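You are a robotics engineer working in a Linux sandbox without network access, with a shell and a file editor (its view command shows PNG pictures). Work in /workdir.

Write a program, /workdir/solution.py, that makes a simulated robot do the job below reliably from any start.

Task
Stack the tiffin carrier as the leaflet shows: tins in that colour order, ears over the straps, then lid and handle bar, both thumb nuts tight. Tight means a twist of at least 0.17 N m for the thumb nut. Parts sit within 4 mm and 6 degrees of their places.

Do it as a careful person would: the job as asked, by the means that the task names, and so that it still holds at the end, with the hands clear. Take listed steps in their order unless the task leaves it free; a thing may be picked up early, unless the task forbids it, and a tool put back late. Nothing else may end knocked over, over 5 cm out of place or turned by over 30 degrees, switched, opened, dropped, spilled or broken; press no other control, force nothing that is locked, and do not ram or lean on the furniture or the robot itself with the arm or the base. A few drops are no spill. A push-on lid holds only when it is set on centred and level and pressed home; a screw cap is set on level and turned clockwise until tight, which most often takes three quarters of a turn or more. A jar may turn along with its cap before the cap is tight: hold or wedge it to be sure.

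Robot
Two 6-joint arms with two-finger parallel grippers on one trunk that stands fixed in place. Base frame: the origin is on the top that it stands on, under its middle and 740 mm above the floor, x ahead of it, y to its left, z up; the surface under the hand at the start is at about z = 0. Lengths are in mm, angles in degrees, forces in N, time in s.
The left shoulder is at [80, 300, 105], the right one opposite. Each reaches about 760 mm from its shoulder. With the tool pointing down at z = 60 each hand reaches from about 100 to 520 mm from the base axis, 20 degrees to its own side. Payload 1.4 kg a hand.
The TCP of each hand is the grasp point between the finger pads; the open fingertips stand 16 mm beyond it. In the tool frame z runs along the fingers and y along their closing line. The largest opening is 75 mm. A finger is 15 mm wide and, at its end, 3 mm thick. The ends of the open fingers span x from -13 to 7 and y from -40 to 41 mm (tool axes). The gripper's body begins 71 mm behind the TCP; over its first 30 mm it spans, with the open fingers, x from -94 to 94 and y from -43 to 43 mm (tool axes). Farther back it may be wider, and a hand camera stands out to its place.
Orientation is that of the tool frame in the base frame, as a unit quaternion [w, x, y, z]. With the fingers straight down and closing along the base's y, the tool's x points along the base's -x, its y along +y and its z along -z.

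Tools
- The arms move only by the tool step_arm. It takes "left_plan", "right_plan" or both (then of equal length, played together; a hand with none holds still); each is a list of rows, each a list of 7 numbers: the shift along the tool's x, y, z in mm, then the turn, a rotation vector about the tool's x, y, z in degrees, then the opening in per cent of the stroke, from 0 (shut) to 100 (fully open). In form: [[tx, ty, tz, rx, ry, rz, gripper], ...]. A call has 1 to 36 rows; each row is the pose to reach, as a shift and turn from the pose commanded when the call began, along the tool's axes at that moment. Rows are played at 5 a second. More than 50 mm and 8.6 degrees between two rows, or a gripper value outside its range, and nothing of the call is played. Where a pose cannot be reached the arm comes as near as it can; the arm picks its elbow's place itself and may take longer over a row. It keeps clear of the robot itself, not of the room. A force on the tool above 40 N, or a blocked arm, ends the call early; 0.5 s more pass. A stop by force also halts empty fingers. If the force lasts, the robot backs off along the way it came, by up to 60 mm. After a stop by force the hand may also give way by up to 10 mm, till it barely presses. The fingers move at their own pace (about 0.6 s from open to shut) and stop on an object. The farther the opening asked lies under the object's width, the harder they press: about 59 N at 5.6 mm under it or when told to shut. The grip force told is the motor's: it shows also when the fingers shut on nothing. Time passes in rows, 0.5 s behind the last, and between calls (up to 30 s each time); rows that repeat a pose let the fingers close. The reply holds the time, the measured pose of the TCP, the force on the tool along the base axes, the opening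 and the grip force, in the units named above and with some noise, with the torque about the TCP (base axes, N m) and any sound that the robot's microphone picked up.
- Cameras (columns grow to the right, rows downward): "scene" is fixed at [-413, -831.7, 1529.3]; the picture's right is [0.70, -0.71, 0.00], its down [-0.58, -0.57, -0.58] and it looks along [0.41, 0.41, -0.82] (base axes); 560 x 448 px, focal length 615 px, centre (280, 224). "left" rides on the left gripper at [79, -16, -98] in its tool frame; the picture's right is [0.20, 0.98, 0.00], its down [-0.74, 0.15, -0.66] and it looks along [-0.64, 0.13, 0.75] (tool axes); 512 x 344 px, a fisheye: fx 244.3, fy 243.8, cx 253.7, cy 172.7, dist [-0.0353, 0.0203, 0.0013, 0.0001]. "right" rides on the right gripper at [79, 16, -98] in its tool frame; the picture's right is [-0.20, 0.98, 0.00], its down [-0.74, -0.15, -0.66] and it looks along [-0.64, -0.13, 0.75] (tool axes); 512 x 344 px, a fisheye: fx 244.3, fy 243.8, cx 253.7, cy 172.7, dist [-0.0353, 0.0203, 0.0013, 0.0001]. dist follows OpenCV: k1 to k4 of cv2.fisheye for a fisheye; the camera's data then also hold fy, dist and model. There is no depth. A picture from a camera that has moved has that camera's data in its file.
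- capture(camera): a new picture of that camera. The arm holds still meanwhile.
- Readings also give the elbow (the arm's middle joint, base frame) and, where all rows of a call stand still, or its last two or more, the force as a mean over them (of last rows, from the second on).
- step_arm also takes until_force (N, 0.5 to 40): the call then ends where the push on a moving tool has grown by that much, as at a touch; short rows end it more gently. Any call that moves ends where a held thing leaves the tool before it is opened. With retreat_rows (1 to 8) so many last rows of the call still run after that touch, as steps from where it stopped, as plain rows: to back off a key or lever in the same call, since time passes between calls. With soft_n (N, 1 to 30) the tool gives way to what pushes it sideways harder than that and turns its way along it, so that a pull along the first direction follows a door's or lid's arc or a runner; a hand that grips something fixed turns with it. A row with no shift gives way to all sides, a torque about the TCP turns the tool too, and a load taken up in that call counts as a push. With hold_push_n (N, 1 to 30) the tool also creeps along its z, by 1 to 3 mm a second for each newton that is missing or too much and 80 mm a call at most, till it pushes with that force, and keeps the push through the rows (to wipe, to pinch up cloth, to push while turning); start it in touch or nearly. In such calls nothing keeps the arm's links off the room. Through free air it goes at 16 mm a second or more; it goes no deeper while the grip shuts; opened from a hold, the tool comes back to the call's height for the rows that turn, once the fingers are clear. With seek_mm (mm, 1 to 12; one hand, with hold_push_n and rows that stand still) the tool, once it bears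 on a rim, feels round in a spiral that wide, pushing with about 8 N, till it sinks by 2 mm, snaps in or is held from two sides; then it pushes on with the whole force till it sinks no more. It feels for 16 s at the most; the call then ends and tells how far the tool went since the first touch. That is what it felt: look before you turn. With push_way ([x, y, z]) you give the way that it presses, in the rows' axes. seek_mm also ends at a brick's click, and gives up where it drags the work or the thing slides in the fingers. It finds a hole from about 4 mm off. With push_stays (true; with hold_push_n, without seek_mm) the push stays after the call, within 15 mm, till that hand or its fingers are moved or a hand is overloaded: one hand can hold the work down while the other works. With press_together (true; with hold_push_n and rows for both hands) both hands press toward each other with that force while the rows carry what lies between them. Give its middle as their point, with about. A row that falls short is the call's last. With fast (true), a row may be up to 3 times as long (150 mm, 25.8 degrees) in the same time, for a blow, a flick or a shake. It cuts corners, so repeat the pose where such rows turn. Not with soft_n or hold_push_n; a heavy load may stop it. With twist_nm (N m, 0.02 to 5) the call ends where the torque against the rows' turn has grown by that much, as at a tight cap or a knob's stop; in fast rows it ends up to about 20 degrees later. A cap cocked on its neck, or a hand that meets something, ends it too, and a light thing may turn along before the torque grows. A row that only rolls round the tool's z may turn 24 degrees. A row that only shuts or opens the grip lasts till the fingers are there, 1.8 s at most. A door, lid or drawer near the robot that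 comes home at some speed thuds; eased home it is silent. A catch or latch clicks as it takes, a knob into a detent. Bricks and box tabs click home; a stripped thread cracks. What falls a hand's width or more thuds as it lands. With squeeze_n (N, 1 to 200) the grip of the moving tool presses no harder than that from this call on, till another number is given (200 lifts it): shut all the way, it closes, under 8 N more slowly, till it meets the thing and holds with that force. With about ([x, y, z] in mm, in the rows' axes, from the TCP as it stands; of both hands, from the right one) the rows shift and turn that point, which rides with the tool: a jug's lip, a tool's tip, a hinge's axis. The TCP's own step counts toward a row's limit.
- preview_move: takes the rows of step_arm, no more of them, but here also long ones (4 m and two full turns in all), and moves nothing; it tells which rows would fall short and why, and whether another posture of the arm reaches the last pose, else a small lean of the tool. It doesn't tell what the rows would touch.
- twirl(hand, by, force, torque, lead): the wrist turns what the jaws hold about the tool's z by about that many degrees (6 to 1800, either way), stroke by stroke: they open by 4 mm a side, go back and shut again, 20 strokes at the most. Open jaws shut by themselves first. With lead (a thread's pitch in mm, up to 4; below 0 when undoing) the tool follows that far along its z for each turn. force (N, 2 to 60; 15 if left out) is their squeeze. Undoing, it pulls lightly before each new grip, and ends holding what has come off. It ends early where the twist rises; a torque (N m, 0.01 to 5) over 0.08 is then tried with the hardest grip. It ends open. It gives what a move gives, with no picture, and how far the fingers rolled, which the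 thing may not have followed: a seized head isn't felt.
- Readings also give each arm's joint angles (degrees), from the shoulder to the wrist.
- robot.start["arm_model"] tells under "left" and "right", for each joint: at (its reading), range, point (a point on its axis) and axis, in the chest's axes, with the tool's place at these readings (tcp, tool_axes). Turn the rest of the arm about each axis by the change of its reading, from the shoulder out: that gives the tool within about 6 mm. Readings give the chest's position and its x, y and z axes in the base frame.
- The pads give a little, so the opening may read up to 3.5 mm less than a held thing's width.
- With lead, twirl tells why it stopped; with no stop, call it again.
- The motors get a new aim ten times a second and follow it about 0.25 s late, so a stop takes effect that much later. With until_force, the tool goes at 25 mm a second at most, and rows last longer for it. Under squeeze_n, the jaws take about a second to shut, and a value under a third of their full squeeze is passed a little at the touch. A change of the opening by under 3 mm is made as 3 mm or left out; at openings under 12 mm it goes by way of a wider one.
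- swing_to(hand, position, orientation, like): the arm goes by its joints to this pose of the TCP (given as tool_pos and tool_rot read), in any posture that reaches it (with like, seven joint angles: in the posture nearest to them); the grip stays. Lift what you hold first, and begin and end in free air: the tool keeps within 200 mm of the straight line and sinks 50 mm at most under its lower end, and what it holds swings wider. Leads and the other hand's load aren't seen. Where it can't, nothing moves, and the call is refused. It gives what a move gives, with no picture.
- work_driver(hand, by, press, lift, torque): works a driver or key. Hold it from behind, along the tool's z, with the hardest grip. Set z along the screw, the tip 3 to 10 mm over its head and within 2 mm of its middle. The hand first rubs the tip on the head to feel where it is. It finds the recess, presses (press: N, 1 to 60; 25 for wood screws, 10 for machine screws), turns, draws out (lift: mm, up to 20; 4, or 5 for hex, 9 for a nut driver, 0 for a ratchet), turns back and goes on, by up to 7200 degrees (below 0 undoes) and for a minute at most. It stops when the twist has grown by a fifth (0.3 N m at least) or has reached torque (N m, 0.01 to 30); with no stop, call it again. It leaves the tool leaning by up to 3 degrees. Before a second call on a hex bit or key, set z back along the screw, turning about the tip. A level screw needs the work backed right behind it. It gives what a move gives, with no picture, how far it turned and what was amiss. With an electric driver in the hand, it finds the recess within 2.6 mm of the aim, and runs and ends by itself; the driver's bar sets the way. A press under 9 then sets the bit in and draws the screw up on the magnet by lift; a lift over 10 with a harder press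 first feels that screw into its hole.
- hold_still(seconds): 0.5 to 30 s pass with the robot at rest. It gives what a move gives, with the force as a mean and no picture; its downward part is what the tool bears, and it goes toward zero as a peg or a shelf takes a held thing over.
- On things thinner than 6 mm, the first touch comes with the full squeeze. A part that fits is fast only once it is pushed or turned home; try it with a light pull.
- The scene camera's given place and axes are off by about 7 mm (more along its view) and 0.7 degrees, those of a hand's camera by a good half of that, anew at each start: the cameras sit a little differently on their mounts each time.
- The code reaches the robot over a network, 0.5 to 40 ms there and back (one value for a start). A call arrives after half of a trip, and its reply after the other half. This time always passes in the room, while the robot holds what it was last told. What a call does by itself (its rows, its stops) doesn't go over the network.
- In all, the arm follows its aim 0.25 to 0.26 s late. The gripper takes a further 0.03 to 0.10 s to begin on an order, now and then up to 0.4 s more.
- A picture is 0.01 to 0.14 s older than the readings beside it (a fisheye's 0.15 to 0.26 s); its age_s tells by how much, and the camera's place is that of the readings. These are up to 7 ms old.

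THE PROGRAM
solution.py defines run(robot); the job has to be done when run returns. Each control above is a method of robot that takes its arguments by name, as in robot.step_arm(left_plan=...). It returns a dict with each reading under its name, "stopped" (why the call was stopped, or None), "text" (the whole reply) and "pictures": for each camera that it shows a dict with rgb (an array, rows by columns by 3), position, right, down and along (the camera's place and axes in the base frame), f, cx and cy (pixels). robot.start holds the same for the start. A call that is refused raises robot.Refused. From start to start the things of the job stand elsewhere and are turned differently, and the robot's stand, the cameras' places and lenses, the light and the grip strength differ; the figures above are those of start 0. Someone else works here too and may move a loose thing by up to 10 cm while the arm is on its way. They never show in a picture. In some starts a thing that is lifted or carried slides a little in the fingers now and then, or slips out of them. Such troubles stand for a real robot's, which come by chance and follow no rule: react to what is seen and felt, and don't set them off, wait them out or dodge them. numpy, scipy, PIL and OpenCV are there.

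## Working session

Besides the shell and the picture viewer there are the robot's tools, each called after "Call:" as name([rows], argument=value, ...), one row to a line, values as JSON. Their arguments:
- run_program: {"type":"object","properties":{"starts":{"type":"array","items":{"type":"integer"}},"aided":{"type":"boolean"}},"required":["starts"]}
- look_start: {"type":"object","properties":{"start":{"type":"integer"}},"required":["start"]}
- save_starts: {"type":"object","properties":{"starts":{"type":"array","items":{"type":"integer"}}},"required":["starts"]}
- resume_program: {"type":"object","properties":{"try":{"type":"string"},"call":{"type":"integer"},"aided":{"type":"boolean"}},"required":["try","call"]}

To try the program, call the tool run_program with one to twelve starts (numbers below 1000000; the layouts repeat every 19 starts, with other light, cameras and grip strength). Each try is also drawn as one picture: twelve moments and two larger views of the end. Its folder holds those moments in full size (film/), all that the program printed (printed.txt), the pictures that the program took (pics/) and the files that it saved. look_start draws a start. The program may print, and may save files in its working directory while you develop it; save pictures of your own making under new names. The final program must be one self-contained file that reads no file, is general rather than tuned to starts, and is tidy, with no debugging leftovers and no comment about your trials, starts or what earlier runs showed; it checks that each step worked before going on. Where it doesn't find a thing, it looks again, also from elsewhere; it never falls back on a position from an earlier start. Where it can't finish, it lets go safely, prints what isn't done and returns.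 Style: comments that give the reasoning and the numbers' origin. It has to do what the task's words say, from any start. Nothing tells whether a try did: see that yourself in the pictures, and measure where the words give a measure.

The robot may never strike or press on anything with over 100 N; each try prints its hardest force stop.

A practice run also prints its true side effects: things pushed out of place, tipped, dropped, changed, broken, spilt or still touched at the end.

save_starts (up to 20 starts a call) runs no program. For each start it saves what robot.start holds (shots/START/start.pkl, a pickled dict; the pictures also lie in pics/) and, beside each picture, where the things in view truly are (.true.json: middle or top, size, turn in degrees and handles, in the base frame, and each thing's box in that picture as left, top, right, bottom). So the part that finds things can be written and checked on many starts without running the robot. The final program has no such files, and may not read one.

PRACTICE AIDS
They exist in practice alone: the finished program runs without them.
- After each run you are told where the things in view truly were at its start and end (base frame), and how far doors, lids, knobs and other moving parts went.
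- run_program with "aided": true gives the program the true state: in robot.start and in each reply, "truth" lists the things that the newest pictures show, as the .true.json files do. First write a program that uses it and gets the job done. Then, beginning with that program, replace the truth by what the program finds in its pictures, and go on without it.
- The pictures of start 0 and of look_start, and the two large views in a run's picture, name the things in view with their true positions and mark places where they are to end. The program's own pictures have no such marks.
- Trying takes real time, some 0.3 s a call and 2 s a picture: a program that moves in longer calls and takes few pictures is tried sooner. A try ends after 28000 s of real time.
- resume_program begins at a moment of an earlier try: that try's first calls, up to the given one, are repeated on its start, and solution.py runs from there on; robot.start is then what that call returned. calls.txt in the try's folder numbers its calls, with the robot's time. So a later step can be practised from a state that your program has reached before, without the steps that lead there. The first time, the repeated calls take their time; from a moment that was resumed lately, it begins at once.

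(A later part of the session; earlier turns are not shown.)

```bash
cd /workdir && cat src/h_hand.py
```

```text
# ---------------------------------------------------------------- taking and setting down

LIFT = 45.0  # a part is approached from, and lifted to, this height above its place
FINGERTIP = np.array([1.0, 0.0, 12.0])  # where small things are held, in the tool frame


def holds(shape, count, any_lean=False):
    """Random ways to hold a part, as tool poses in its frame, and how awkward each is.

    The fingers close level, and may lean about their closing line. At 22 degrees their tapered ends point straight
    down; beyond -25 the gripper and beyond 45 the camera comes down to the table.
    """
    yaw, side = CHANCE.uniform(-180, 180, count), np.zeros(count)
    lean = CHANCE.uniform(*((-60, 80) if any_lean else (-20, 45)), count)
    half_turn = CHANCE.choice([0, 180], count)
    if shape is TIN:
        # By its wall, 40 degrees or more from the ears: it is wider than the hand opens.
        around = CHANCE.uniform(40, 140, count) * CHANCE.choice(BOTH, count)
        yaw, on_pad, on_part = around + 90 + half_turn, [-2, 0, -1], spin(2, around) @ [TIN.RIM, 0, TIN.RIM_Z]
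    elif shape is BAR:
        yaw, side, on_pad, on_part = half_turn, CHANCE.uniform(-30, 30, count), [0, 0, 5], BAR.GRIP_Z * UP
    else:
        on_pad, on_part = FINGERTIP, NUT.MIDDLE if shape is NUT else (LID.KNOB_TOP - 4.5) * UP
    axes = tool_axes(yaw, lean, side)
    return pose(axes, on_part - axes @ on_pad), ((lean - 22) / 12) ** 2 + (side / 10) ** 2


class Handling(Planner):
    """Finding, taking and setting down loose parts."""

    def __init__(self, world):
        super().__init__(world)
        self.level_spots = []

    def alone(self, arm):
        self.park(self.other(arm))
        return arm

    def nearer(self, point):
        return min(self.world.arms, key=lambda arm: apart(arm.chain.base, point))

    def find(self, part):
        """Look over the table, outward from where it last was, until the part is known."""
        spots = np.mgrid[140:560:40, -520:460:40, 10:11].reshape(3, -1).T.astype(float)
        worth, eyes = np.exp(-apart(spots, part.last_seen) / 150), []
        for _ in range(16):
            if part.T is not None:
                return
            middle = spots[np.argmax((apart(spots[:, None], spots) < 90) @ worth)]
            self.view(self.alone(self.nearer(middle)), middle, 240, 340, eyes[-2:], steepness=45)
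            view = self.world.view
            eyes.append(view.T[:3, 3])
            shown = view.shows(view.project(spots)) & (np.linalg.norm(spots - eyes[-1], axis=1) < 0.9 * part.shape.sight)
            for solid in self.world.solids():
                shown &= ~solid.hides(eyes[-1], spots, 0)
            worth *= np.where(shown, 0.3, 1) * np.where(apart(spots, middle) < 90, 0.6, 1)
        if part.T is None:
            raise Setback("the %s is nowhere to be seen" % part.name)

    def examine(self, part):
        """Look at a loose part from close by until two looks from different sides agree on how it lies."""
        eyes, agreed = [], 0
        for _ in range(8):
            self.find(part)
            before, arm = part.place(), self.alone(self.nearer(part.middle()))
            reach = (130, 190) if part.shape is NUT else (220, 300)
            seen = self.view(arm, apply(before, part.shape.balls[:, :3]), *reach, eyes[-2:], without=[part])
            eyes.append(arm.camera.middle())
            same = part in seen and tilt(inv(before) @ part.place()) < 8 and apart(part.middle(), before[:3, 3]) < 4
            agreed = agreed + 1 if same else int(part in seen)
            if agreed >= 2:
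                return
        raise Setback("it isn't clear how the %s lies" % part.name)

    def plan_hold(self, arm, part, uses=()):
        """A hold by which this arm can take the part and bring it to each of `uses`, and the turn to give it there."""
        count = 6000
        tools, cost = holds(part.shape, count, any_lean=part.shape is NUT and not uses)
        turns = upright(0 * UP, CHANCE.uniform(0, 360, count) if part.shape.round else CHANCE.choice([0, 180], count))
        taken = part.place() @ tools
        if part.shape is NUT:
            # Both fingers have to come equally near to the table, however it lies.
            cost = cost + (taken[:, 2, 1] / 0.04) ** 2
        stations = [taken, raised(taken, LIFT)] + [use @ turns @ tools for use in uses]
        index = self.best(arm, stations, cost, part.shape.width + 20, [part])
        return None if index is None else (tools[index], turns[index])

    def take(self, arm, part, uses=()):
        """Pick up a part. Returns the turn about its axis with which it can be brought to `uses`."""
        world, width = self.world, part.shape.width
        for _ in range(4):
            plan, before = self.plan_hold(arm, part, uses), part.place()
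            if plan is None:
                raise Setback("the %s hand can't take the %s where it lies" % (arm.hand, part.name))
            hold, turn = plan
            self.travel(arm, arm.posture(raised(before @ hold, LIFT)), width + 20)
            # Someone may have moved it while the arm was on its way.
            if part not in world.look(arm):
                world.forget(part)
                raise Setback("the %s isn't where it was" % part.name)
            moved = gap(before, part.place())
            if np.linalg.norm(moved[:3]) < 6 and np.linalg.norm(moved[3:]) < 8:
                break
        else:
            raise Setback("the %s doesn't lie still" % part.name)
        goal = part.place() @ hold
        arm.glide(raised(goal, 3))
        arm.settle(goal, 1.2 if part.shape.round else 2.0)
        arm.grip(0, squeeze_n=200)
        say("closed", part.name, arm.width, arm.reply[arm.hand + "_finger_force"], gap(goal, arm.place()))  # dev
        if arm.grips(part.shape):
            world.hand_over(part, arm, spread_of(1.5, 1, 2, 0 if part.shape.round else 3))
            was = part.T  # dev
            arm.glide(raised(goal, LIFT))
            if self.sees_load(arm):
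                say("in hand", gap(was, part.T), np.sqrt(world.doubt(arm, part).diagonal()), "sag", arm.sag)  # dev
                return turn
            arm.glide(raised(goal, 1))
        self.let_go(arm, None, width)
        raise Setback("the %s didn't come along" % part.name)

    def sees_load(self, arm):
        """Look at the held part, which may have slid in the fingers."""
        for spread in (spread_of(0.2, 0.2, 0.2, 0.1), spread_of(3, 3, 6, 3)):
            self.world.loosen(arm.held, spread)
            if arm.held in self.world.look(arm):
                return True
        return False

    def let_go(self, arm, parent, width):
        """Open just enough, and rise clear."""
        arm.grip(width + 14)
        if arm.held:
            self.world.hand_over(arm.held, parent, spread_of(1.5, 1.5, 2, 1))
        arm.sag = np.zeros(6)
        arm.glide(raised(arm.place(), 35), free=False)

    def set_down(self, arm):
        """Stand the held part where a tin stood, as the board is level there; if it can be, in both arms' reach."""
        part, count = arm.held, 1500
        # A nut that was taken lying on its rim can't be brought quite upright; from under 30 degrees it falls on its hub.
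        tip = CHANCE.uniform(-28, 28, count) * (part.shape is NUT)
        closing = unit(part.T[1, :3] * [1, 1, 0])
        turned = pose(spin(2, CHANCE.uniform(0, 360, count)) @ rot(np.outer(tip, closing)),
                      np.outer(NUT.HUB * np.abs(np.sin(np.radians(tip))), UP))
        for spot in sorted(self.level_spots, key=lambda spot: apart(spot, self.other(self.nearer(spot)).chain.base)):
            places = upright(spot) @ turned
            if min(solid.distance(spot + 12 * UP) for solid in self.world.solids([part])) < 30:
                continue
            tools = places @ inv(part.T)
            index = self.best(arm, [raised(tools, 10), raised(tools, LIFT)], np.abs(tip), arm.width + 14, ())
            if index is not None:
                break
        else:
            raise Setback("there is no place to set the %s down" % part.name)
        self.travel(arm, arm.posture(raised(tools[index], LIFT)))
        self.sees_load(arm)
        goal = places[index] @ inv(part.T)
        arm.glide(raised(goal, 6))
        arm.glide(raised(goal, -1.5), 3, free=False)
        self.let_go(arm, None, part.shape.width)
        say("set down", spot, tip[index])  # dev
        self.world.assume(part, upright(spot, heading(places[index][:3, 0])), spread_of(3, 1, 1, 3))
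        if part not in self.world.look(arm) or tilt(part.place()) > 5:
            self.examine(part)
```

```bash
cd /workdir && cat src/i_job.py
```

```text
# ---------------------------------------------------------------- the job

# Heights of the parts' undersides in the finished carrier. Each tin's foot sinks 4 mm into the rim below it.
TIN_SEATS = [8.5, 49.4, 90.3]
LID_SEAT, BAR_SEAT = 129.5, 157.0
NUT_SEAT = BAR_SEAT + BAR.TOP
THREAD, PITCH = 5.0, 1.0
TIGHT = 1.2
HOVER = 5.0
NUDGED = spread_of(0.7, 0.05, 0.05, 0.5)  # how far a touch may shift the frame, which stands loose


class Job(Handling):
    """The steps of the leaflet. The right arm assembles; the left one brings what lies too far away."""

    def __init__(self, robot):
        super().__init__(World(robot))
        self.right, self.left = self.world.arms
        self.order = None

    def survey(self):
        """Look over the table with both hands' cameras, which also tells how far off the arms' readings are."""
        world = self.world
        for arm in world.arms:
            arm.glide(pose(tool_axes(0, 40), arm.middle() + [-20, 0, 150]), 30)
        for arm, spots in ((self.right, [(340, -150), (330, -330), (230, -330), (330, 20), (340, -150)]),
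                           (self.left, [(330, 100), (380, 230), (280, 60)])):
            eyes = []
            for spot in spots:
                self.view(self.alone(arm), [*spot, 20], 280, 380, eyes[-1:], steepness=45)
                eyes.append(arm.camera.middle())
        for part in world.parts:
            self.find(part)
        world.settling = False
        self.level_spots = [part.middle() for part in world.tins]

    def read_leaflet(self):
        """Put the tins in the order of the coloured bands in the drawing of the finished carrier."""
        leaflet, eyes = self.world.leaflet, []
        for _ in range(4):
            leaflet.tints = {}
            bands = apply(leaflet.place(), np.vstack(LEAFLET.swatches(None)))
            self.view(self.alone(self.right), bands, 200, 340, eyes, steepness=20, without=[leaflet])
            eyes.append(self.right.camera.middle())
            if len(leaflet.tints) == 3 and all(tin.tints for tin in self.world.tins):
                orders = list(permutations(self.world.tins))
                fits = np.array([[tin.hue() @ leaflet.hue(i) for i, tin in enumerate(order)] for order in orders])
                say("order", fits.min(1))  # dev
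                if fits.min(1).max() > 0.8:
                    self.order = orders[np.argmax(fits.min(1))]
                    return
        raise Setback("the leaflet's colours can't be matched to the tins")

    def bring(self, part, seat, heights):
        """Get the part into the right hand and above the frame. Returns its seat, turned as the hold needs it."""
        frame, right = self.world.frame, self.right
        self.find(frame)
        if part.T is None or part.credit < 1 or part.shape is NUT:
            self.examine(part)
        for _ in range(4):
            uses = [frame.place() @ raised(seat, height) for height in heights]
            if tilt(part.place()) < 10 and self.plan_hold(self.alone(right), part, uses):
                break
            arm = self.alone(self.nearer(part.middle()))
            self.take(arm, part)
            self.set_down(arm)
        seat = seat @ self.take(self.alone(right), part, uses)
        # First clear above the studs, in case the frame has been moved.
        for _ in range(3):
            goal = self.tool_at(raised(seat, heights[-1]))
            self.travel(right, right.posture(right.above(goal, 25 * (part.shape is TIN))))
            self.watch()
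            if apart(goal[:3, 3], self.tool_at(seat)[:3, 3]) < 4:
                return seat
        raise Setback("the frame doesn't stand still")

    def tool_at(self, place):
        """The tool's pose that has the held part at this place on the frame."""
        return self.world.frame.place() @ place @ inv(self.right.held.T)

    def on_frame(self, part):
        return inv(self.world.frame.place()) @ part.place()

    def watch(self):
        if not self.sees_load(self.right):
            raise Setback("the %s is no longer in the hand" % self.right.held.name)

    def mate(self, meeting, points, play):
        """Start the held part onto the frame. At `meeting` these points of it just reach what they go over.

        `play` is what they have to spare there, along and across the frame. The arm gives by 1 mm or more for each
        newton, so a miss presses with a few newtons only.
        """
        arm, frame, points, play = self.right, self.world.frame, np.array(points, float), np.array(play)
        self.watch()
        arm.glide(arm.above(self.tool_at(meeting), HOVER + 1), 4)
        # The pictures may mislead, mostly along the line of sight. Each miss rules out some of these errors.
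        sight = unit(apply(inv(frame.place() @ meeting), arm.camera.middle())[:2])
        errors = CHANCE.normal(0, 0.5, (800, 2)) + CHANCE.normal(0, 1.2, (800, 1)) * sight
        chances, shift = np.ones(len(errors)), np.zeros(2)

        def would_fit(off):
            return np.exp(-np.linalg.norm((off + errors) / play, axis=-1) ** 4)

        for _ in range(16):
            goal = frame.place() @ upright([*shift, 0]) @ meeting
            for _ in range(3):
                self.watch()
                if arm.aim(goal, points, 0.6 * play, HOVER) < 2:
                    break
            arm.dip(arm.landing(goal, points)[0] * arm.per_degree() + 5.5)
            say("dipped", shift, (apply(inv(meeting) @ self.on_frame(arm.held), points) - points).ravel(), arm.reply["right_contact_force"])  # dev
            self.world.loosen(frame, NUDGED)
            self.watch()
            off = apply(self.on_frame(arm.held), points) - apply(meeting, points)
            say("  seen", off.ravel())  # dev
            if off[:, 2].max() < -2.5:
                return
            arm.dip(off[:, 2].min() - HOVER)
            self.world.loosen(frame, NUDGED)
            chances *= 1 - 0.85 * np.prod([would_fit(each) for each in off[:, :2]], axis=0)
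            shift = -errors[np.argmax(would_fit(-errors[:, None]) @ chances)]
        raise Setback("the %s doesn't go on" % arm.held.name)

    def lower(self, seat):
        """Slide the held part down onto its seat, press it home lightly, let go and see that it sits."""
        arm, part, frame = self.right, self.right.held, self.world.frame
        top = arm.place()
        if self.on_frame(part)[2, 3] > seat[2, 3] + 15:
            arm.glide(self.tool_at(raised(seat, 8)), free=False)
            self.world.loosen(frame, 4 * NUDGED)
            self.watch()
            say("  near", gap(seat, self.on_frame(part)), arm.reply["right_contact_force"])  # dev
            arm.settle(self.tool_at(raised(seat, 8)), 1.2)
        arm.glide(self.tool_at(raised(seat, -4)), 3, free=False)
        self.world.loosen(frame, NUDGED)
        self.watch()
        say("  down", gap(seat, self.on_frame(part)), arm.reply["right_contact_force"])  # dev
        self.let_go(arm, frame, part.shape.width)
        self.world.loosen(frame, NUDGED)
        self.world.look(arm)
        say("  sits", gap(seat, self.on_frame(part)))  # dev
        if top[2, 3] > arm.middle()[2]:
            arm.glide(top, 25)

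    def stack_tin(self, level):
        tin, z = self.order[level], TIN_SEATS[level]
        studs, straps = (top - TIN.EAR_FOOT - z for top in (FRAME.STUD_TOP, FRAME.STRAP_TOP))
        seat = self.bring(tin, upright(z * UP), [0, studs / 3, 2 * studs / 3, studs + 18])
        ears = [[s * SPAN, 0, TIN.EAR_FOOT] for s in BOTH]
        # An ear has 1 mm to spare on each side of a strap; along its slot, the stud leaves it 5 mm.
        self.mate(raised(seat, studs), ears, (1, 3))
        self.mate(raised(seat, straps), ears, (3, 1))
        self.lower(seat)

    def put_lid(self):
        self.lower(self.bring(self.world.lid, upright(LID_SEAT * UP), [0, 55]))

    def put_bar(self):
        studs = FRAME.STUD_TOP - BAR_SEAT
        seat = self.bring(self.world.bar, upright(BAR_SEAT * UP), [0, studs + 18])
        # Its holes have 0.5 mm to spare, and the studs' rounded tips add about as much.
        self.mate(raised(seat, studs), [[s * SPAN, 0, 0] for s in BOTH], (0.9, 0.9))
        self.lower(seat)

    # ---- the thumb nuts

    def nut_on(self, index):
        return [nut for nut in self.world.nuts if nut.parent is self.world.frame][index]

    def put_nut(self):
        """Set a nut on a free stud: first the farther one, so that the camera needn't pass over a nut later."""
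        world, arm = self.world, self.right
        placed = [nut.T[:3, 3] for nut in world.nuts if nut.parent is world.frame]
        studs = [[s * SPAN, 0, NUT_SEAT] for s in BOTH if all(s * point[0] < 0 for point in placed)]
        stud = max(studs, key=lambda point: apart(apply(world.frame.place(), point), arm.chain.base))
        nut = self.nut = next(nut for nut in world.nuts if nut.parent is None)
        top = FRAME.STUD_TOP - NUT_SEAT
        seat = self.bring(nut, upright(stud), [THREAD, top + 18])
        self.mate(raised(seat, top), [[0, 0, 0]], (0.7, 0.7))
        self.let_go(arm, world.frame, NUT.width)
        world.loosen(world.frame, NUDGED)
        seen = world.look(arm)
        say("  nut sits", nut in seen, gap(seat, self.on_frame(nut)))  # dev

    def on_nut(self, yaw, lean):
        """Tool poses that hold the nut, a little above its middle so that the fingertips clear the bar."""
        axes = tool_axes(yaw, lean)
        return pose(axes, self.nut.middle() + NUT.MIDDLE + UP - axes @ FINGERTIP)

    def plan_stroke(self):
        """The lean and the headings of the longest stroke.

        At this height the wrist can't point the fingers straight down, so rolling them would wrench the nut. Instead
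        the leaning hand swings round the stud's axis, as a spanner would.
        """
        arm, plans = self.right, []
        yaws = heading(self.nut.middle() - arm.chain.base) + np.arange(67.5, -68, -7.5)
        for lean in range(16, 52, 3):
            q = arm.posture(raised(self.on_nut(yaws, lean), 4))
            able = arm.chain.margin(q) > 4
            if able.any():
                able[able] = self.room(arm, q[able], NUT.width + 12, [self.nut]) > 4
            for run_ in np.split(np.arange(len(yaws)), np.flatnonzero(np.diff(able)) + 1):
                if able[run_[0]] and len(run_) > 4:
                    plans.append((len(run_) - abs(lean - 22) / 6, lean, yaws[run_]))
        if not plans:
            raise Setback("the hand has no room to turn the thumb nut")
        return max(plans, key=lambda plan: plan[0])[1:]

    def reach_nut(self, yaw, lean):
        """Bring the open fingers down round the nut."""
        arm = self.alone(self.right)
        self.travel(arm, arm.posture(arm.above(self.on_nut(yaw, lean), 35)), NUT.width + 12)
        self.see_nut()
        arm.glide(self.on_nut(yaw, lean))

    def see_nut(self):
        """Returns how high the nut stands above its seat. Each stroke may shift the carrier a little."""
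        world = self.world
        for doubt in (1, 16):
            world.loosen(world.frame, doubt * NUDGED)
            world.loosen(self.nut, doubt * spread_of(0.1, 0.5, 0.2, 0))
            if self.nut in world.look(self.right):
                return self.nut.T[2, 3] - NUT_SEAT
        raise Setback("the thumb nut isn't to be seen on its stud")

    def swing(self, start, end, lean):
        yaws = np.linspace(start, end, 2 + int(abs(end - start) / 7.6))[1:]
        self.right.follow(self.right.posture(self.on_nut(yaws, lean)), free=False)

    def run_down(self):
        """Turn the nut until it sinks no more. The grip is so light that it slips on a nut that is home."""
        arm, (lean, yaws) = self.right, self.plan_stroke()
        first, yaw, last = yaws[[0, len(yaws) // 2, -1]]
        say("stroke", lean, first - last)  # dev
        self.reach_nut(yaw, lean)
        # The height is seen to 0.1 mm, so it is compared over as many strokes as make two thirds of a turn.
        heights, span = [], int(np.ceil(240 / (first - last)))
        for _ in range(int(2 * 360 * THREAD / PITCH / (first - last))):
            self.swing(yaw, first, lean)
            heights.append(self.see_nut())
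            say("nut height %.2f" % heights[-1], self.nut.T[:2, 3], gap(arm.place(), self.on_nut(first, lean))[:3]); nut_truth()  # dev
            if len(heights) > span and heights[-1 - span] - heights[-1] < PITCH / 3 and heights[-1] < 2:
                return arm.glide(arm.above(arm.place(), 35))
            arm.grip(0, squeeze_n=8)
            self.swing(first, last, lean)
            arm.grip(NUT.width + 12)
            yaw = last
        raise Setback("the thumb nut doesn't run down its stud")

    def steady(self):
        """Bear on the lid with the left fingertips: on its own, the carrier turns along at about 0.2 N m."""
        arm, lid, count = self.left, self.world.lid, 8000
        yaw, lean, side = CHANCE.uniform([-180, 10, -15], [180, 75, 15], (count, 3)).T
        axes = tool_axes(yaw, lean, side)
        tools = pose(axes, lid.middle() + spin(2, CHANCE.uniform(0, 360, count)) @ LID.SHOULDER - axes @ [FINGER_FRONT, 0, 16])
        index = self.best(arm, [raised(tools, 12), raised(tools, 40)], (side / 10) ** 2 + lean / 20, 14, ())
        if index is not None:
            self.travel(arm, arm.posture(raised(tools[index], 40)), 14)
            self.world.look(arm)
            arm.glide(raised(tools[index], 3))
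            arm.settle(raised(tools[index], 2), 2)
            feel(arm, "left before")  # dev
            arm.press(-6 * UP)
            feel(arm, "left press"); say(arm.middle() - tools[index][:3, 3])  # dev

    def twist(self):
        """The twist (N m) against the fingers about the nut's axis, as the motors tell it."""
        arm = self.right
        return (arm.feels("torque") + np.cross(arm.middle() - self.nut.middle(), arm.feels("contact_force")) / 1000)[2]

    def tighten(self):
        arm, (lean, yaws) = self.right, self.plan_stroke()
        first, last = np.clip(yaws.mean() + [25, -25], yaws[-1], yaws[0])
        self.reach_nut(first, lean)
        arm.reserved = arm.posture(self.on_nut(np.linspace(first, last, 5), lean))
        self.steady()
        arm.reserved = []
        for _ in range(8):
            self.see_nut(); nut_truth()
            arm.settle(self.on_nut(first, lean), 1.2)
            arm.grip(0, squeeze_n=200)
            for yaw in np.arange(first, last, -3.0):
                self.swing(yaw, yaw - 3, lean)
                feel(arm, "twist %.2f" % self.twist())  # dev
                if round((first - yaw) / 3) % 3 == 2: arm.picture(); nut_truth()  # dev
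                if self.twist() > TIGHT:
                    return
            arm.grip(NUT.width + 12)
            self.swing(last, first, lean)
        raise Setback("the thumb nut doesn't get tight")
```

```bash
cd /workdir && cat src/f_world.py src/g_plan.py
```

```text
# ---------------------------------------------------------------- what is where

class Part(Body):
    """A part of the job. It lies on the table, is held (parent: an arm) or is stacked (parent: the frame)."""

    def __init__(self, name, shape):
        super().__init__(None, None)
        self.name, self.shape = name, shape
        self.last_seen = np.array([340.0, 0.0, 0.0])  # where a search begins: at first, the middle of the table
        self.tints = {}  # colours seen so far, by swatch
        self.credit = 0  # rises with each sighting and falls with each miss; below zero its place is forgotten

    def hue(self, swatch=0):
        """Its colour's direction away from grey, which paper and enamel share under any light."""
        colour = np.median(self.tints[swatch], axis=0)
        return unit(colour - colour.mean())


class World:
    """One Kalman filter over the poses of all parts and the errors of both arms and cameras.

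    The readings are degrees off, but the same parts seen from several postures show by how much.
    """

    def __init__(self, robot):
        self.arms = [Arm(robot, "right"), Arm(robot, "left")]
        self.frame, self.lid, self.bar = Part("frame", FRAME), Part("lid", LID), Part("handle bar", BAR)
        self.tins = [Part("tin", TIN) for _ in range(3)]
        self.nuts = [Part("thumb nut", NUT) for _ in range(2)]
        self.leaflet = Part("leaflet", LEAFLET)
        self.parts = [*self.tins, self.lid, self.frame, self.leaflet, self.bar, *self.nuts]
        self.settling, self.view = True, None
        self.failed = []  # dev
        doubts = {part: np.zeros(6) for part in self.parts}
        for arm in self.arms:
            doubts[arm.parent] = [6, 6, 6, 1, 1, 0.5]
            doubts[arm] = np.r_[Arm.OFFSET, 0.7 * Arm.BEND, Arm.PLAY]
            doubts[arm.camera] = [2.5, 2.5, 6, 0.3, 0.3, 0.3]
        self.bodies, first = list(doubts), 0
        for body, doubt in doubts.items():
            body.at, first = slice(first, first + len(doubt)), first + len(doubt)
        self.spread = np.diag(np.concatenate(list(doubts.values())) ** 2)

    def known(self):
        return [part for part in self.parts if part.T is not None]

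    def solids(self, without=()):
        return [solid.moved(part.place()) for part in self.known() if part not in without for solid in part.shape.solids]

    # ---- the filter

    def forget(self, part):
        if part.T is not None:
            part.last_seen = part.middle()
        part.parent = part.T = None
        self.spread[part.at], self.spread[:, part.at] = 0, 0

    def assume(self, part, T, spread):
        """Start anew on a part: it lies on the table, about at T."""
        self.forget(part)
        part.T, part.credit = T, 0
        self.loosen(part, spread)

    def hand_over(self, part, parent, spread):
        """From now on the part moves with this parent; spread is how far the change of hold may shift it."""
        change = np.eye(len(self.spread))
        change[part.at] = self.relation(parent, part)
        self.spread = change @ self.spread @ change.T
        part.parent, part.T = parent, part.place() if parent is None else inv(parent.place()) @ part.place()
        self.loosen(part, spread)
        for arm in self.arms:
            arm.held = next((part for part in self.parts if part.parent is arm), None)

    def loosen(self, part, spread):
        self.spread[part.at, part.at] += spread

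    def shake(self, arm):
        """The joints' play is new after a move: the base joint's after half a degree, the others' later."""
        kept = np.exp(-arm.travelled / [0.5, 10, 10, 10, 3, 3] - 0.1)
        at = np.arange(arm.at.stop - 6, arm.at.stop)
        self.spread[at] *= kept[:, None]
        self.spread[:, at] *= kept
        self.spread[at, at] += (1 - kept ** 2) * Arm.PLAY ** 2
        arm.play, arm.travelled = arm.play * kept, np.zeros(6)

    def relation(self, body, part):
        """How each unknown nudges the part as seen from the body."""
        slopes = np.zeros((6, len(self.spread)))
        for link, sign in ((part, 1), (body, -1)):
            while link is not None:
                slopes[:, link.at] += sign * link.twists()
                link = link.parent
        return carry(inv(part.place())) @ slopes

    def doubt(self, body, part):
        slopes = self.relation(body, part)
        return slopes @ self.spread @ slopes.T

    def fuse(self, arm, view, part, sighting):
        """Take a sighting into account. False, and nothing changes, if it is too far from what was expected."""
        seen = inv(view.T) @ sighting.T
        # Blur and shading shift neighbouring samples alike, so an outline is worth about 15 independent ones.
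        weight = sighting.weight * min(1, 15 / sighting.found.sum())
        total, doubt = np.zeros(len(self.spread)), self.doubt(arm.camera, part)
        # A big correction is only as good as its straight-line estimate: to about a twentieth.
        floor = spread_of(0.08, 0.08, 0.05, 0.05) + 0.002 * doubt
        if part.shape is NUT:
            # A third of a pixel in its size is 2 % of its range; and in the hand, each look repeats that error.
            vague = apply(inv(seen), 0 * UP) * (0.3 if part is arm.held else 0.02)
            floor[:3, :3] += np.outer(vague, vague)
        for turn in range(3):
            slopes = self.relation(arm.camera, part)
            miss = gap(part.place(), arm.camera.place() @ seen) + sighting.pull + slopes @ total
            trust = np.linalg.solve(np.eye(6) + weight @ (slopes @ self.spread @ slopes.T + floor), weight)
            # Chance passes 35 with six unknowns about once in 200000 times.
            if turn == 0: sighting.surprise = miss @ trust @ miss  # dev
            if turn == 0 and miss @ trust @ miss > 35:
                return False
            gain = self.spread @ slopes.T @ trust
            step, total = gain @ miss - total, gain @ miss
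            for body in self.bodies:
                if step[body.at].any():
                    body.correct(step[body.at])
        self.spread -= gain @ slopes @ self.spread
        self.spread = (self.spread + self.spread.T) / 2
        view.T = arm.camera.place()
        return True

    # ---- looking

    def rough(self, arm):
        """Whether a joint's offset is still unknown to a degree or more."""
        return self.spread[arm.at, arm.at].diagonal().max() > 1

    def look(self, arm):
        """Take a picture and bring everything in it up to date. Returns the sightings by part."""
        view, seen, missed = arm.picture(), {}, []
        self.shake(arm)
        view.T = arm.camera.place()
        # The dark rims and the green lid are found from far off their expected place, and so help with the rest.
        for part in sorted(self.known(), key=lambda p: (not p.shape.bold, np.linalg.norm(p.middle() - view.T[:3, 3]))):
            if np.linalg.norm(part.middle() - view.T[:3, 3]) > part.shape.sight or (self.rough(arm) and not part.shape.bold):
                continue
            sighting = fit_near(view, part.shape, part.place(), self.doubt(arm.camera, part), self.solids([part]))
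            if sighting and not (sighting.share > part.shape.enough and self.accept(arm, view, part, sighting, seen)):
                if part.parent is None and sighting.count >= part.shape.plenty:
                    missed.append(part)
                self.failed.append((part, sighting))  # dev
        for shape in (TIN, LID, FRAME, LEAFLET, BAR, NUT):
            wanted = [part for part in self.parts if part.shape is shape and (part.T is None or part in missed)]
            if wanted and (shape.bold or not self.rough(arm)):
                self.search(arm, view, wanted, seen)
        for part in set(missed) - set(seen):
            part.credit -= 1
            if part.credit < 0 and not any(other.parent is part for other in self.parts):
                self.forget(part)
        self.view = view
        return seen

    def accept(self, arm, view, part, sighting, seen):
        """Fuse a sighting; where it doesn't suit the part's last place, the part has moved or slid."""
        way, before = np.linalg.norm(gap(part.place(), sighting.T)[:3]), self.spread.copy()
        if part is arm.held or part.shape is NUT:
            moved = spread_of(2 + way, 2 + way, 5 + way, 3)
        else:
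            moved = spread_of(2 + way, *((0, 0) if part.shape.grounded else (way / 5, way / 10)), 2 + way)
        for spread in (0, moved):
            self.loosen(part, spread)
            if self.fuse(arm, view, part, sighting):
                seen[part] = sighting
                sighting.moved = np.any(spread)  # dev
                part.credit = min(part.credit + 1, 3)
                self.sample_colours(view, part)
                return True
        self.spread = before
        return False

    def sample_colours(self, view, part):
        T, eye = part.place(), view.T[:3, 3]
        for index, points in enumerate(part.shape.swatches(apply(inv(T), eye))):
            for solid in self.solids([part]):
                points = points[~solid.hides(eye, apply(T, points), 3)]
            for colour in view.patch(T, points):
                part.tints.setdefault(index, []).append(colour)

    def search(self, arm, view, wanted, seen):
        """Search the whole picture for parts of one shape that are unknown or not where they were."""
        shape, eye = wanted[0].shape, view.T[:3, 3]
        middle = eye + 170 * unit(view.T[:3, 2] * [1, 1, 0])
        if shape is LEAFLET:
            peaks = leaflet_peaks(view)
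        elif shape is NUT:
            peaks = brass_peaks(view)
        else:
            # Until the arm's errors are known, the table may seem to lie 25 mm higher or lower.
            levels = (-20, 5, 30) if self.rough(arm) else (0,) if shape.grounded else (BOARD,)
            peaks = distinct([peak for level in levels for peak in outline_peaks(view, shape, level, middle, 260, 8)], 8)
        for score, T in peaks:
            others = [part for part in self.known() if part not in wanted]
            blockers = self.solids(wanted)
            if score < 0.25 or np.linalg.norm(T[:3, 3] - eye) > shape.sight:
                continue
            if any(part.shape is shape and apart(part.middle(), T[:3, 3]) < shape.room for part in others):
                continue
            sighting = work_out(view, shape, T, blockers)
            if sighting.count < shape.plenty or sighting.share < shape.enough + 0.1 or not shape.likely(view, sighting):
                continue
            part = min(wanted, key=lambda p: 130 if p.T is None else apart(p.middle(), sighting.T[:3, 3]))
            if part.T is not None and apart(part.middle(), sighting.T[:3, 3]) > 130:
                continue
            self.adopt(arm, view, part, sighting, seen)
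            wanted = [other for other in wanted if other is not part]
            if not wanted:
                return

    def adopt(self, arm, view, part, sighting, seen):
        """Take a sighting from a search as this part."""
        if part.T is not None and part.shape is not NUT:
            # It may be where it was, and the camera elsewhere than thought. Of its like turns, take the nearest.
            turn = heading((inv(sighting.T) @ part.place())[:3, 0])
            sighting.turn(turn if part.shape.round else 180.0 * round(turn / 180))
            if self.accept(arm, view, part, sighting, seen):
                return
        (x, y, _), yaw = sighting.T[:3, 3], heading(sighting.T[:3, 0])
        if part.shape.grounded:
            self.assume(part, upright([x, y, 0], yaw), spread_of(60, 0.5, 0.1, 20))
        elif self.settling and part.shape.bold:
            # That the first parts seen stand level on their boards is what tells which way is up.
            self.assume(part, upright([x, y, BOARD], yaw), spread_of(60, 3, 0.1, 20))
        else:
            self.assume(part, sighting.T, spread_of(8, 8, 20, 0.1 if part.shape.round else 20))
        part.tints = {}
        self.accept(arm, view, part, sighting, seen)


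# ---------------------------------------------------------------- planning

# The camera mast between the arms, which leans back, and the corner that the table stands in: its walls are
# half a metre or more to the left, and right behind the leaflet's stand.
FIXTURES = [drum(55, 0, 200), drum(70, 200, 600, -70), Solid([0, 1490, 0], [1000] * 3), Solid([1670, 0, 0], [1000] * 3)]
# All that the two tall things may take up, as long as they haven't been seen.
UNSEEN = {"frame": block(130, 900, 900, 0, 180),
          "leaflet": block(0, LEAFLET.HIGH, 900, -100, 0).moved(upright([465, 0, 0]) @ LEAFLET.SHEET)}


class Planner:
    """Finds postures and ways for the arms that keep clear of everything known."""

    def __init__(self, world):
        self.world = world

    def other(self, arm):
        return next(other for other in self.world.arms if other is not arm)

    def room(self, arm, q, opening=None, without=(), floor=BOARD):
        """The least distance (mm) from the arm and what it holds to anything else, for each of the postures q."""
        centres, radii = arm.balls(q, arm.width if opening is None else opening)
        hand, links = slice(None, -Arm.LINK_BALLS), slice(-6, None)
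        own = np.linalg.norm(centres[:, hand, None] - centres[:, None, links], axis=-1)
        least = (own - radii[hand, None] - radii[links]).min((1, 2)) + 10
        centres, radii = centres[:, :-3], radii[:-3]
        if arm.held and arm.held not in without:
            load = arm.held.shape.balls
            centres = np.concatenate([centres, apply(arm.place(q) @ arm.held.T, load[:, :3])], 1)
            radii = np.r_[radii, load[:, 3]]
        # The fingertips have to come nearer to the table than anything else.
        free = centres[..., 2] - floor + 12 * (radii < 3)
        unseen = [UNSEEN[part.name] for part in self.world.parts if part.T is None and part.name in UNSEEN]
        for solid in self.world.solids([arm.held, *without]) + FIXTURES + unseen:
            free = np.minimum(free, solid.distance(centres))
        other = self.other(arm)
        middles, sizes = other.balls(np.array([other.q, *other.reserved]), other.width)
        for size in set(np.ceil(sizes / 6) * 6):
            balls = KDTree(middles[:, np.ceil(sizes / 6) * 6 == size].reshape(-1, 3))
            free = np.minimum(free, balls.query(centres, distance_upper_bound=size + 100)[0] - size - 12)
        return np.minimum(least, (free - radii).min(1))

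    def route(self, arm, goal, opening):
        """Postures, one a row, of a curve to the goal that rises as far as it has to."""
        ends = np.array([arm.q, goal])
        rises = [np.linalg.pinv(arm.chain.jacobian(q)[:3]) @ UP for q in ends]
        s = np.linspace(0, 1, 41)[:, None]
        # Cloth and other things that aren't part of the job lie up to 60 mm high.
        at_ends = self.room(arm, ends, opening, floor=55)
        for attempt, height in enumerate([0, 40, 90, 160, 250, 350] + list(CHANCE.uniform(30, 400, 60))):
            pulls = ends + height * np.array(rises) * (CHANCE.uniform(0.2, 1.2, (2, 1)) if attempt > 5 else 1)
            via = pulls.mean(0) + (CHANCE.normal(0, 30, 6) if attempt > 5 else 0)
            corners = (ends[0], pulls[0], via, pulls[1], ends[1])
            path = sum(k * s ** i * (1 - s) ** (4 - i) * q for i, (k, q) in enumerate(zip((1, 4, 6, 4, 1), corners)))
            if arm.chain.margin(path).min() < min(2, arm.chain.margin(ends).min() - 0.01):
                continue
            poses = arm.chain.forward(path)
            steps = gap(poses[:-1], poses[1:])
            shift, turn = np.linalg.norm(steps[:, :3], axis=1), np.linalg.norm(steps[:, 3:], axis=1)
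            gone = np.r_[0, np.cumsum(shift)]
            needed = np.minimum(np.minimum(at_ends[0] + 0.15 * gone, at_ends[1] + 0.15 * (gone[-1] - gone)), 22) - 2
            if (self.room(arm, path, opening, floor=55) >= needed).all():
                # Rows of 40 mm or 7.5 degrees, shorter at both ends so that nothing is jerked.
                effort = np.r_[0, np.cumsum(np.maximum(shift / 40, turn / 7.5))]
                rows = np.arange(int(effort[-1]) + 3)
                pace = np.cumsum(np.minimum(0.35 + 0.4 * np.minimum(rows, rows[::-1]), 1))
                return np.array([np.interp(pace / pace[-1] * effort[-1], effort, joint) for joint in path.T]).T
        return None

    def travel(self, arm, goal, opening=None):
        """Move through free air to a posture."""
        path = self.route(arm, goal, max(arm.width, opening or 0))
        if path is None:
            raise Setback("there is no clear way for the %s arm" % arm.hand)
        arm.follow(path, opening=opening)

    def park(self, arm):
        """High up and turned outward, where the other arm has the table to itself."""
        outward = 15 if arm.hand == "left" else -40
        goal = arm.posture(pose(tool_axes(outward, 45), arm.chain.base + 270 * flat(outward) + 300 * UP))
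        if np.abs(goal - arm.q).max() > 10:
            self.travel(arm, goal)

    def vantages(self, arm, points, near, far, steepness=35.0, without=()):
        """Postures, with open fingers, from which the camera sees all these points; the nearest ones first."""
        count, points = 12000, np.atleast_2d(points)
        axes = tool_axes(*CHANCE.uniform([-180, -35, -35], [180, 60, 35], (count, 3)).T)
        # The line of sight in the camera's frame: within 25 degrees of the middle, on the side away from the hand.
        rays = unit(np.c_[CHANCE.uniform([-0.45, -0.45], [0.45, 0.1], (count, 2)), np.ones(count)])
        ahead = apply(arm.camera.T, rays * CHANCE.uniform(near, far, (count, 1)))
        tools = pose(axes, points.mean(0) - (axes @ ahead[..., None])[..., 0])
        q, cameras = arm.posture(tools), tools @ arm.camera.T
        good = (arm.chain.margin(q) > 4) & (np.abs(q[:, 4]) < 60) & (np.abs(q[:, 0]) < 100)
        good &= unit(cameras[:, :3, 3] - points.mean(0))[:, 2] > np.sin(np.radians(steepness))
        good &= arm.lens.shows(arm.lens.pixels(apply(inv(cameras), points))).all(1)
        good[np.flatnonzero(good)[500:]] = False
        good[good] = self.room(arm, q[good], OPEN, floor=40) > 22
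        solids = self.world.solids(without)
        for i in sorted(np.flatnonzero(good), key=lambda i: np.abs(q[i] - arm.q).max()):
            eye = cameras[i, :3, 3]
            if not any(solid.hides(eye, points, 0).any() for solid in solids):
                yield q[i], eye

    def view(self, arm, points, near, far, earlier=(), **options):
        """Go to where the camera sees these points, well apart from the earlier viewpoints, and look."""
        middle = np.atleast_2d(points).mean(0)
        for least in (40, 20, 0):
            for q, eye in self.vantages(arm, points, near, far, **options):
                fresh = all(unit(eye - middle) @ unit(old - middle) < np.cos(np.radians(least)) for old in earlier)
                if fresh and self.route(arm, q, OPEN) is not None:
                    self.travel(arm, q, OPEN)
                    return self.world.look(arm)
        return {}

    def best(self, arm, stations, cost, opening, without):
        """The index of the best of many plans, or None. Each station holds one tool pose for each plan."""
        q = arm.posture(np.array(stations))
        margin = arm.chain.margin(q).min(0)
        # Near a joint's limit nothing is left to correct with, and with the wrist far over the joints line up.
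        merit = np.minimum(margin, 12) - cost - np.nan_to_num(np.abs(q[..., 4]).max(0) / 25) ** 2
        able = np.flatnonzero(margin > 4)
        able = able[np.argsort(-merit[able])]
        for batch in np.array_split(able, 1 + len(able) // 250) if len(able) else ():
            room = np.min([self.room(arm, station[batch], opening, without) for station in q], axis=0)
            if room.max() > 3:
                chosen = np.argmax(np.where(room > 3, merit[batch] + 1.5 * np.minimum(room, 12), -np.inf))
                say("best", arm.hand[0], len(able), "room %.1f margin %.1f cost %.1f" % (room[chosen], margin[batch[chosen]], cost[batch[chosen]]), q[-1, batch[chosen]].round())  # dev
                return batch[chosen]
        return None
```

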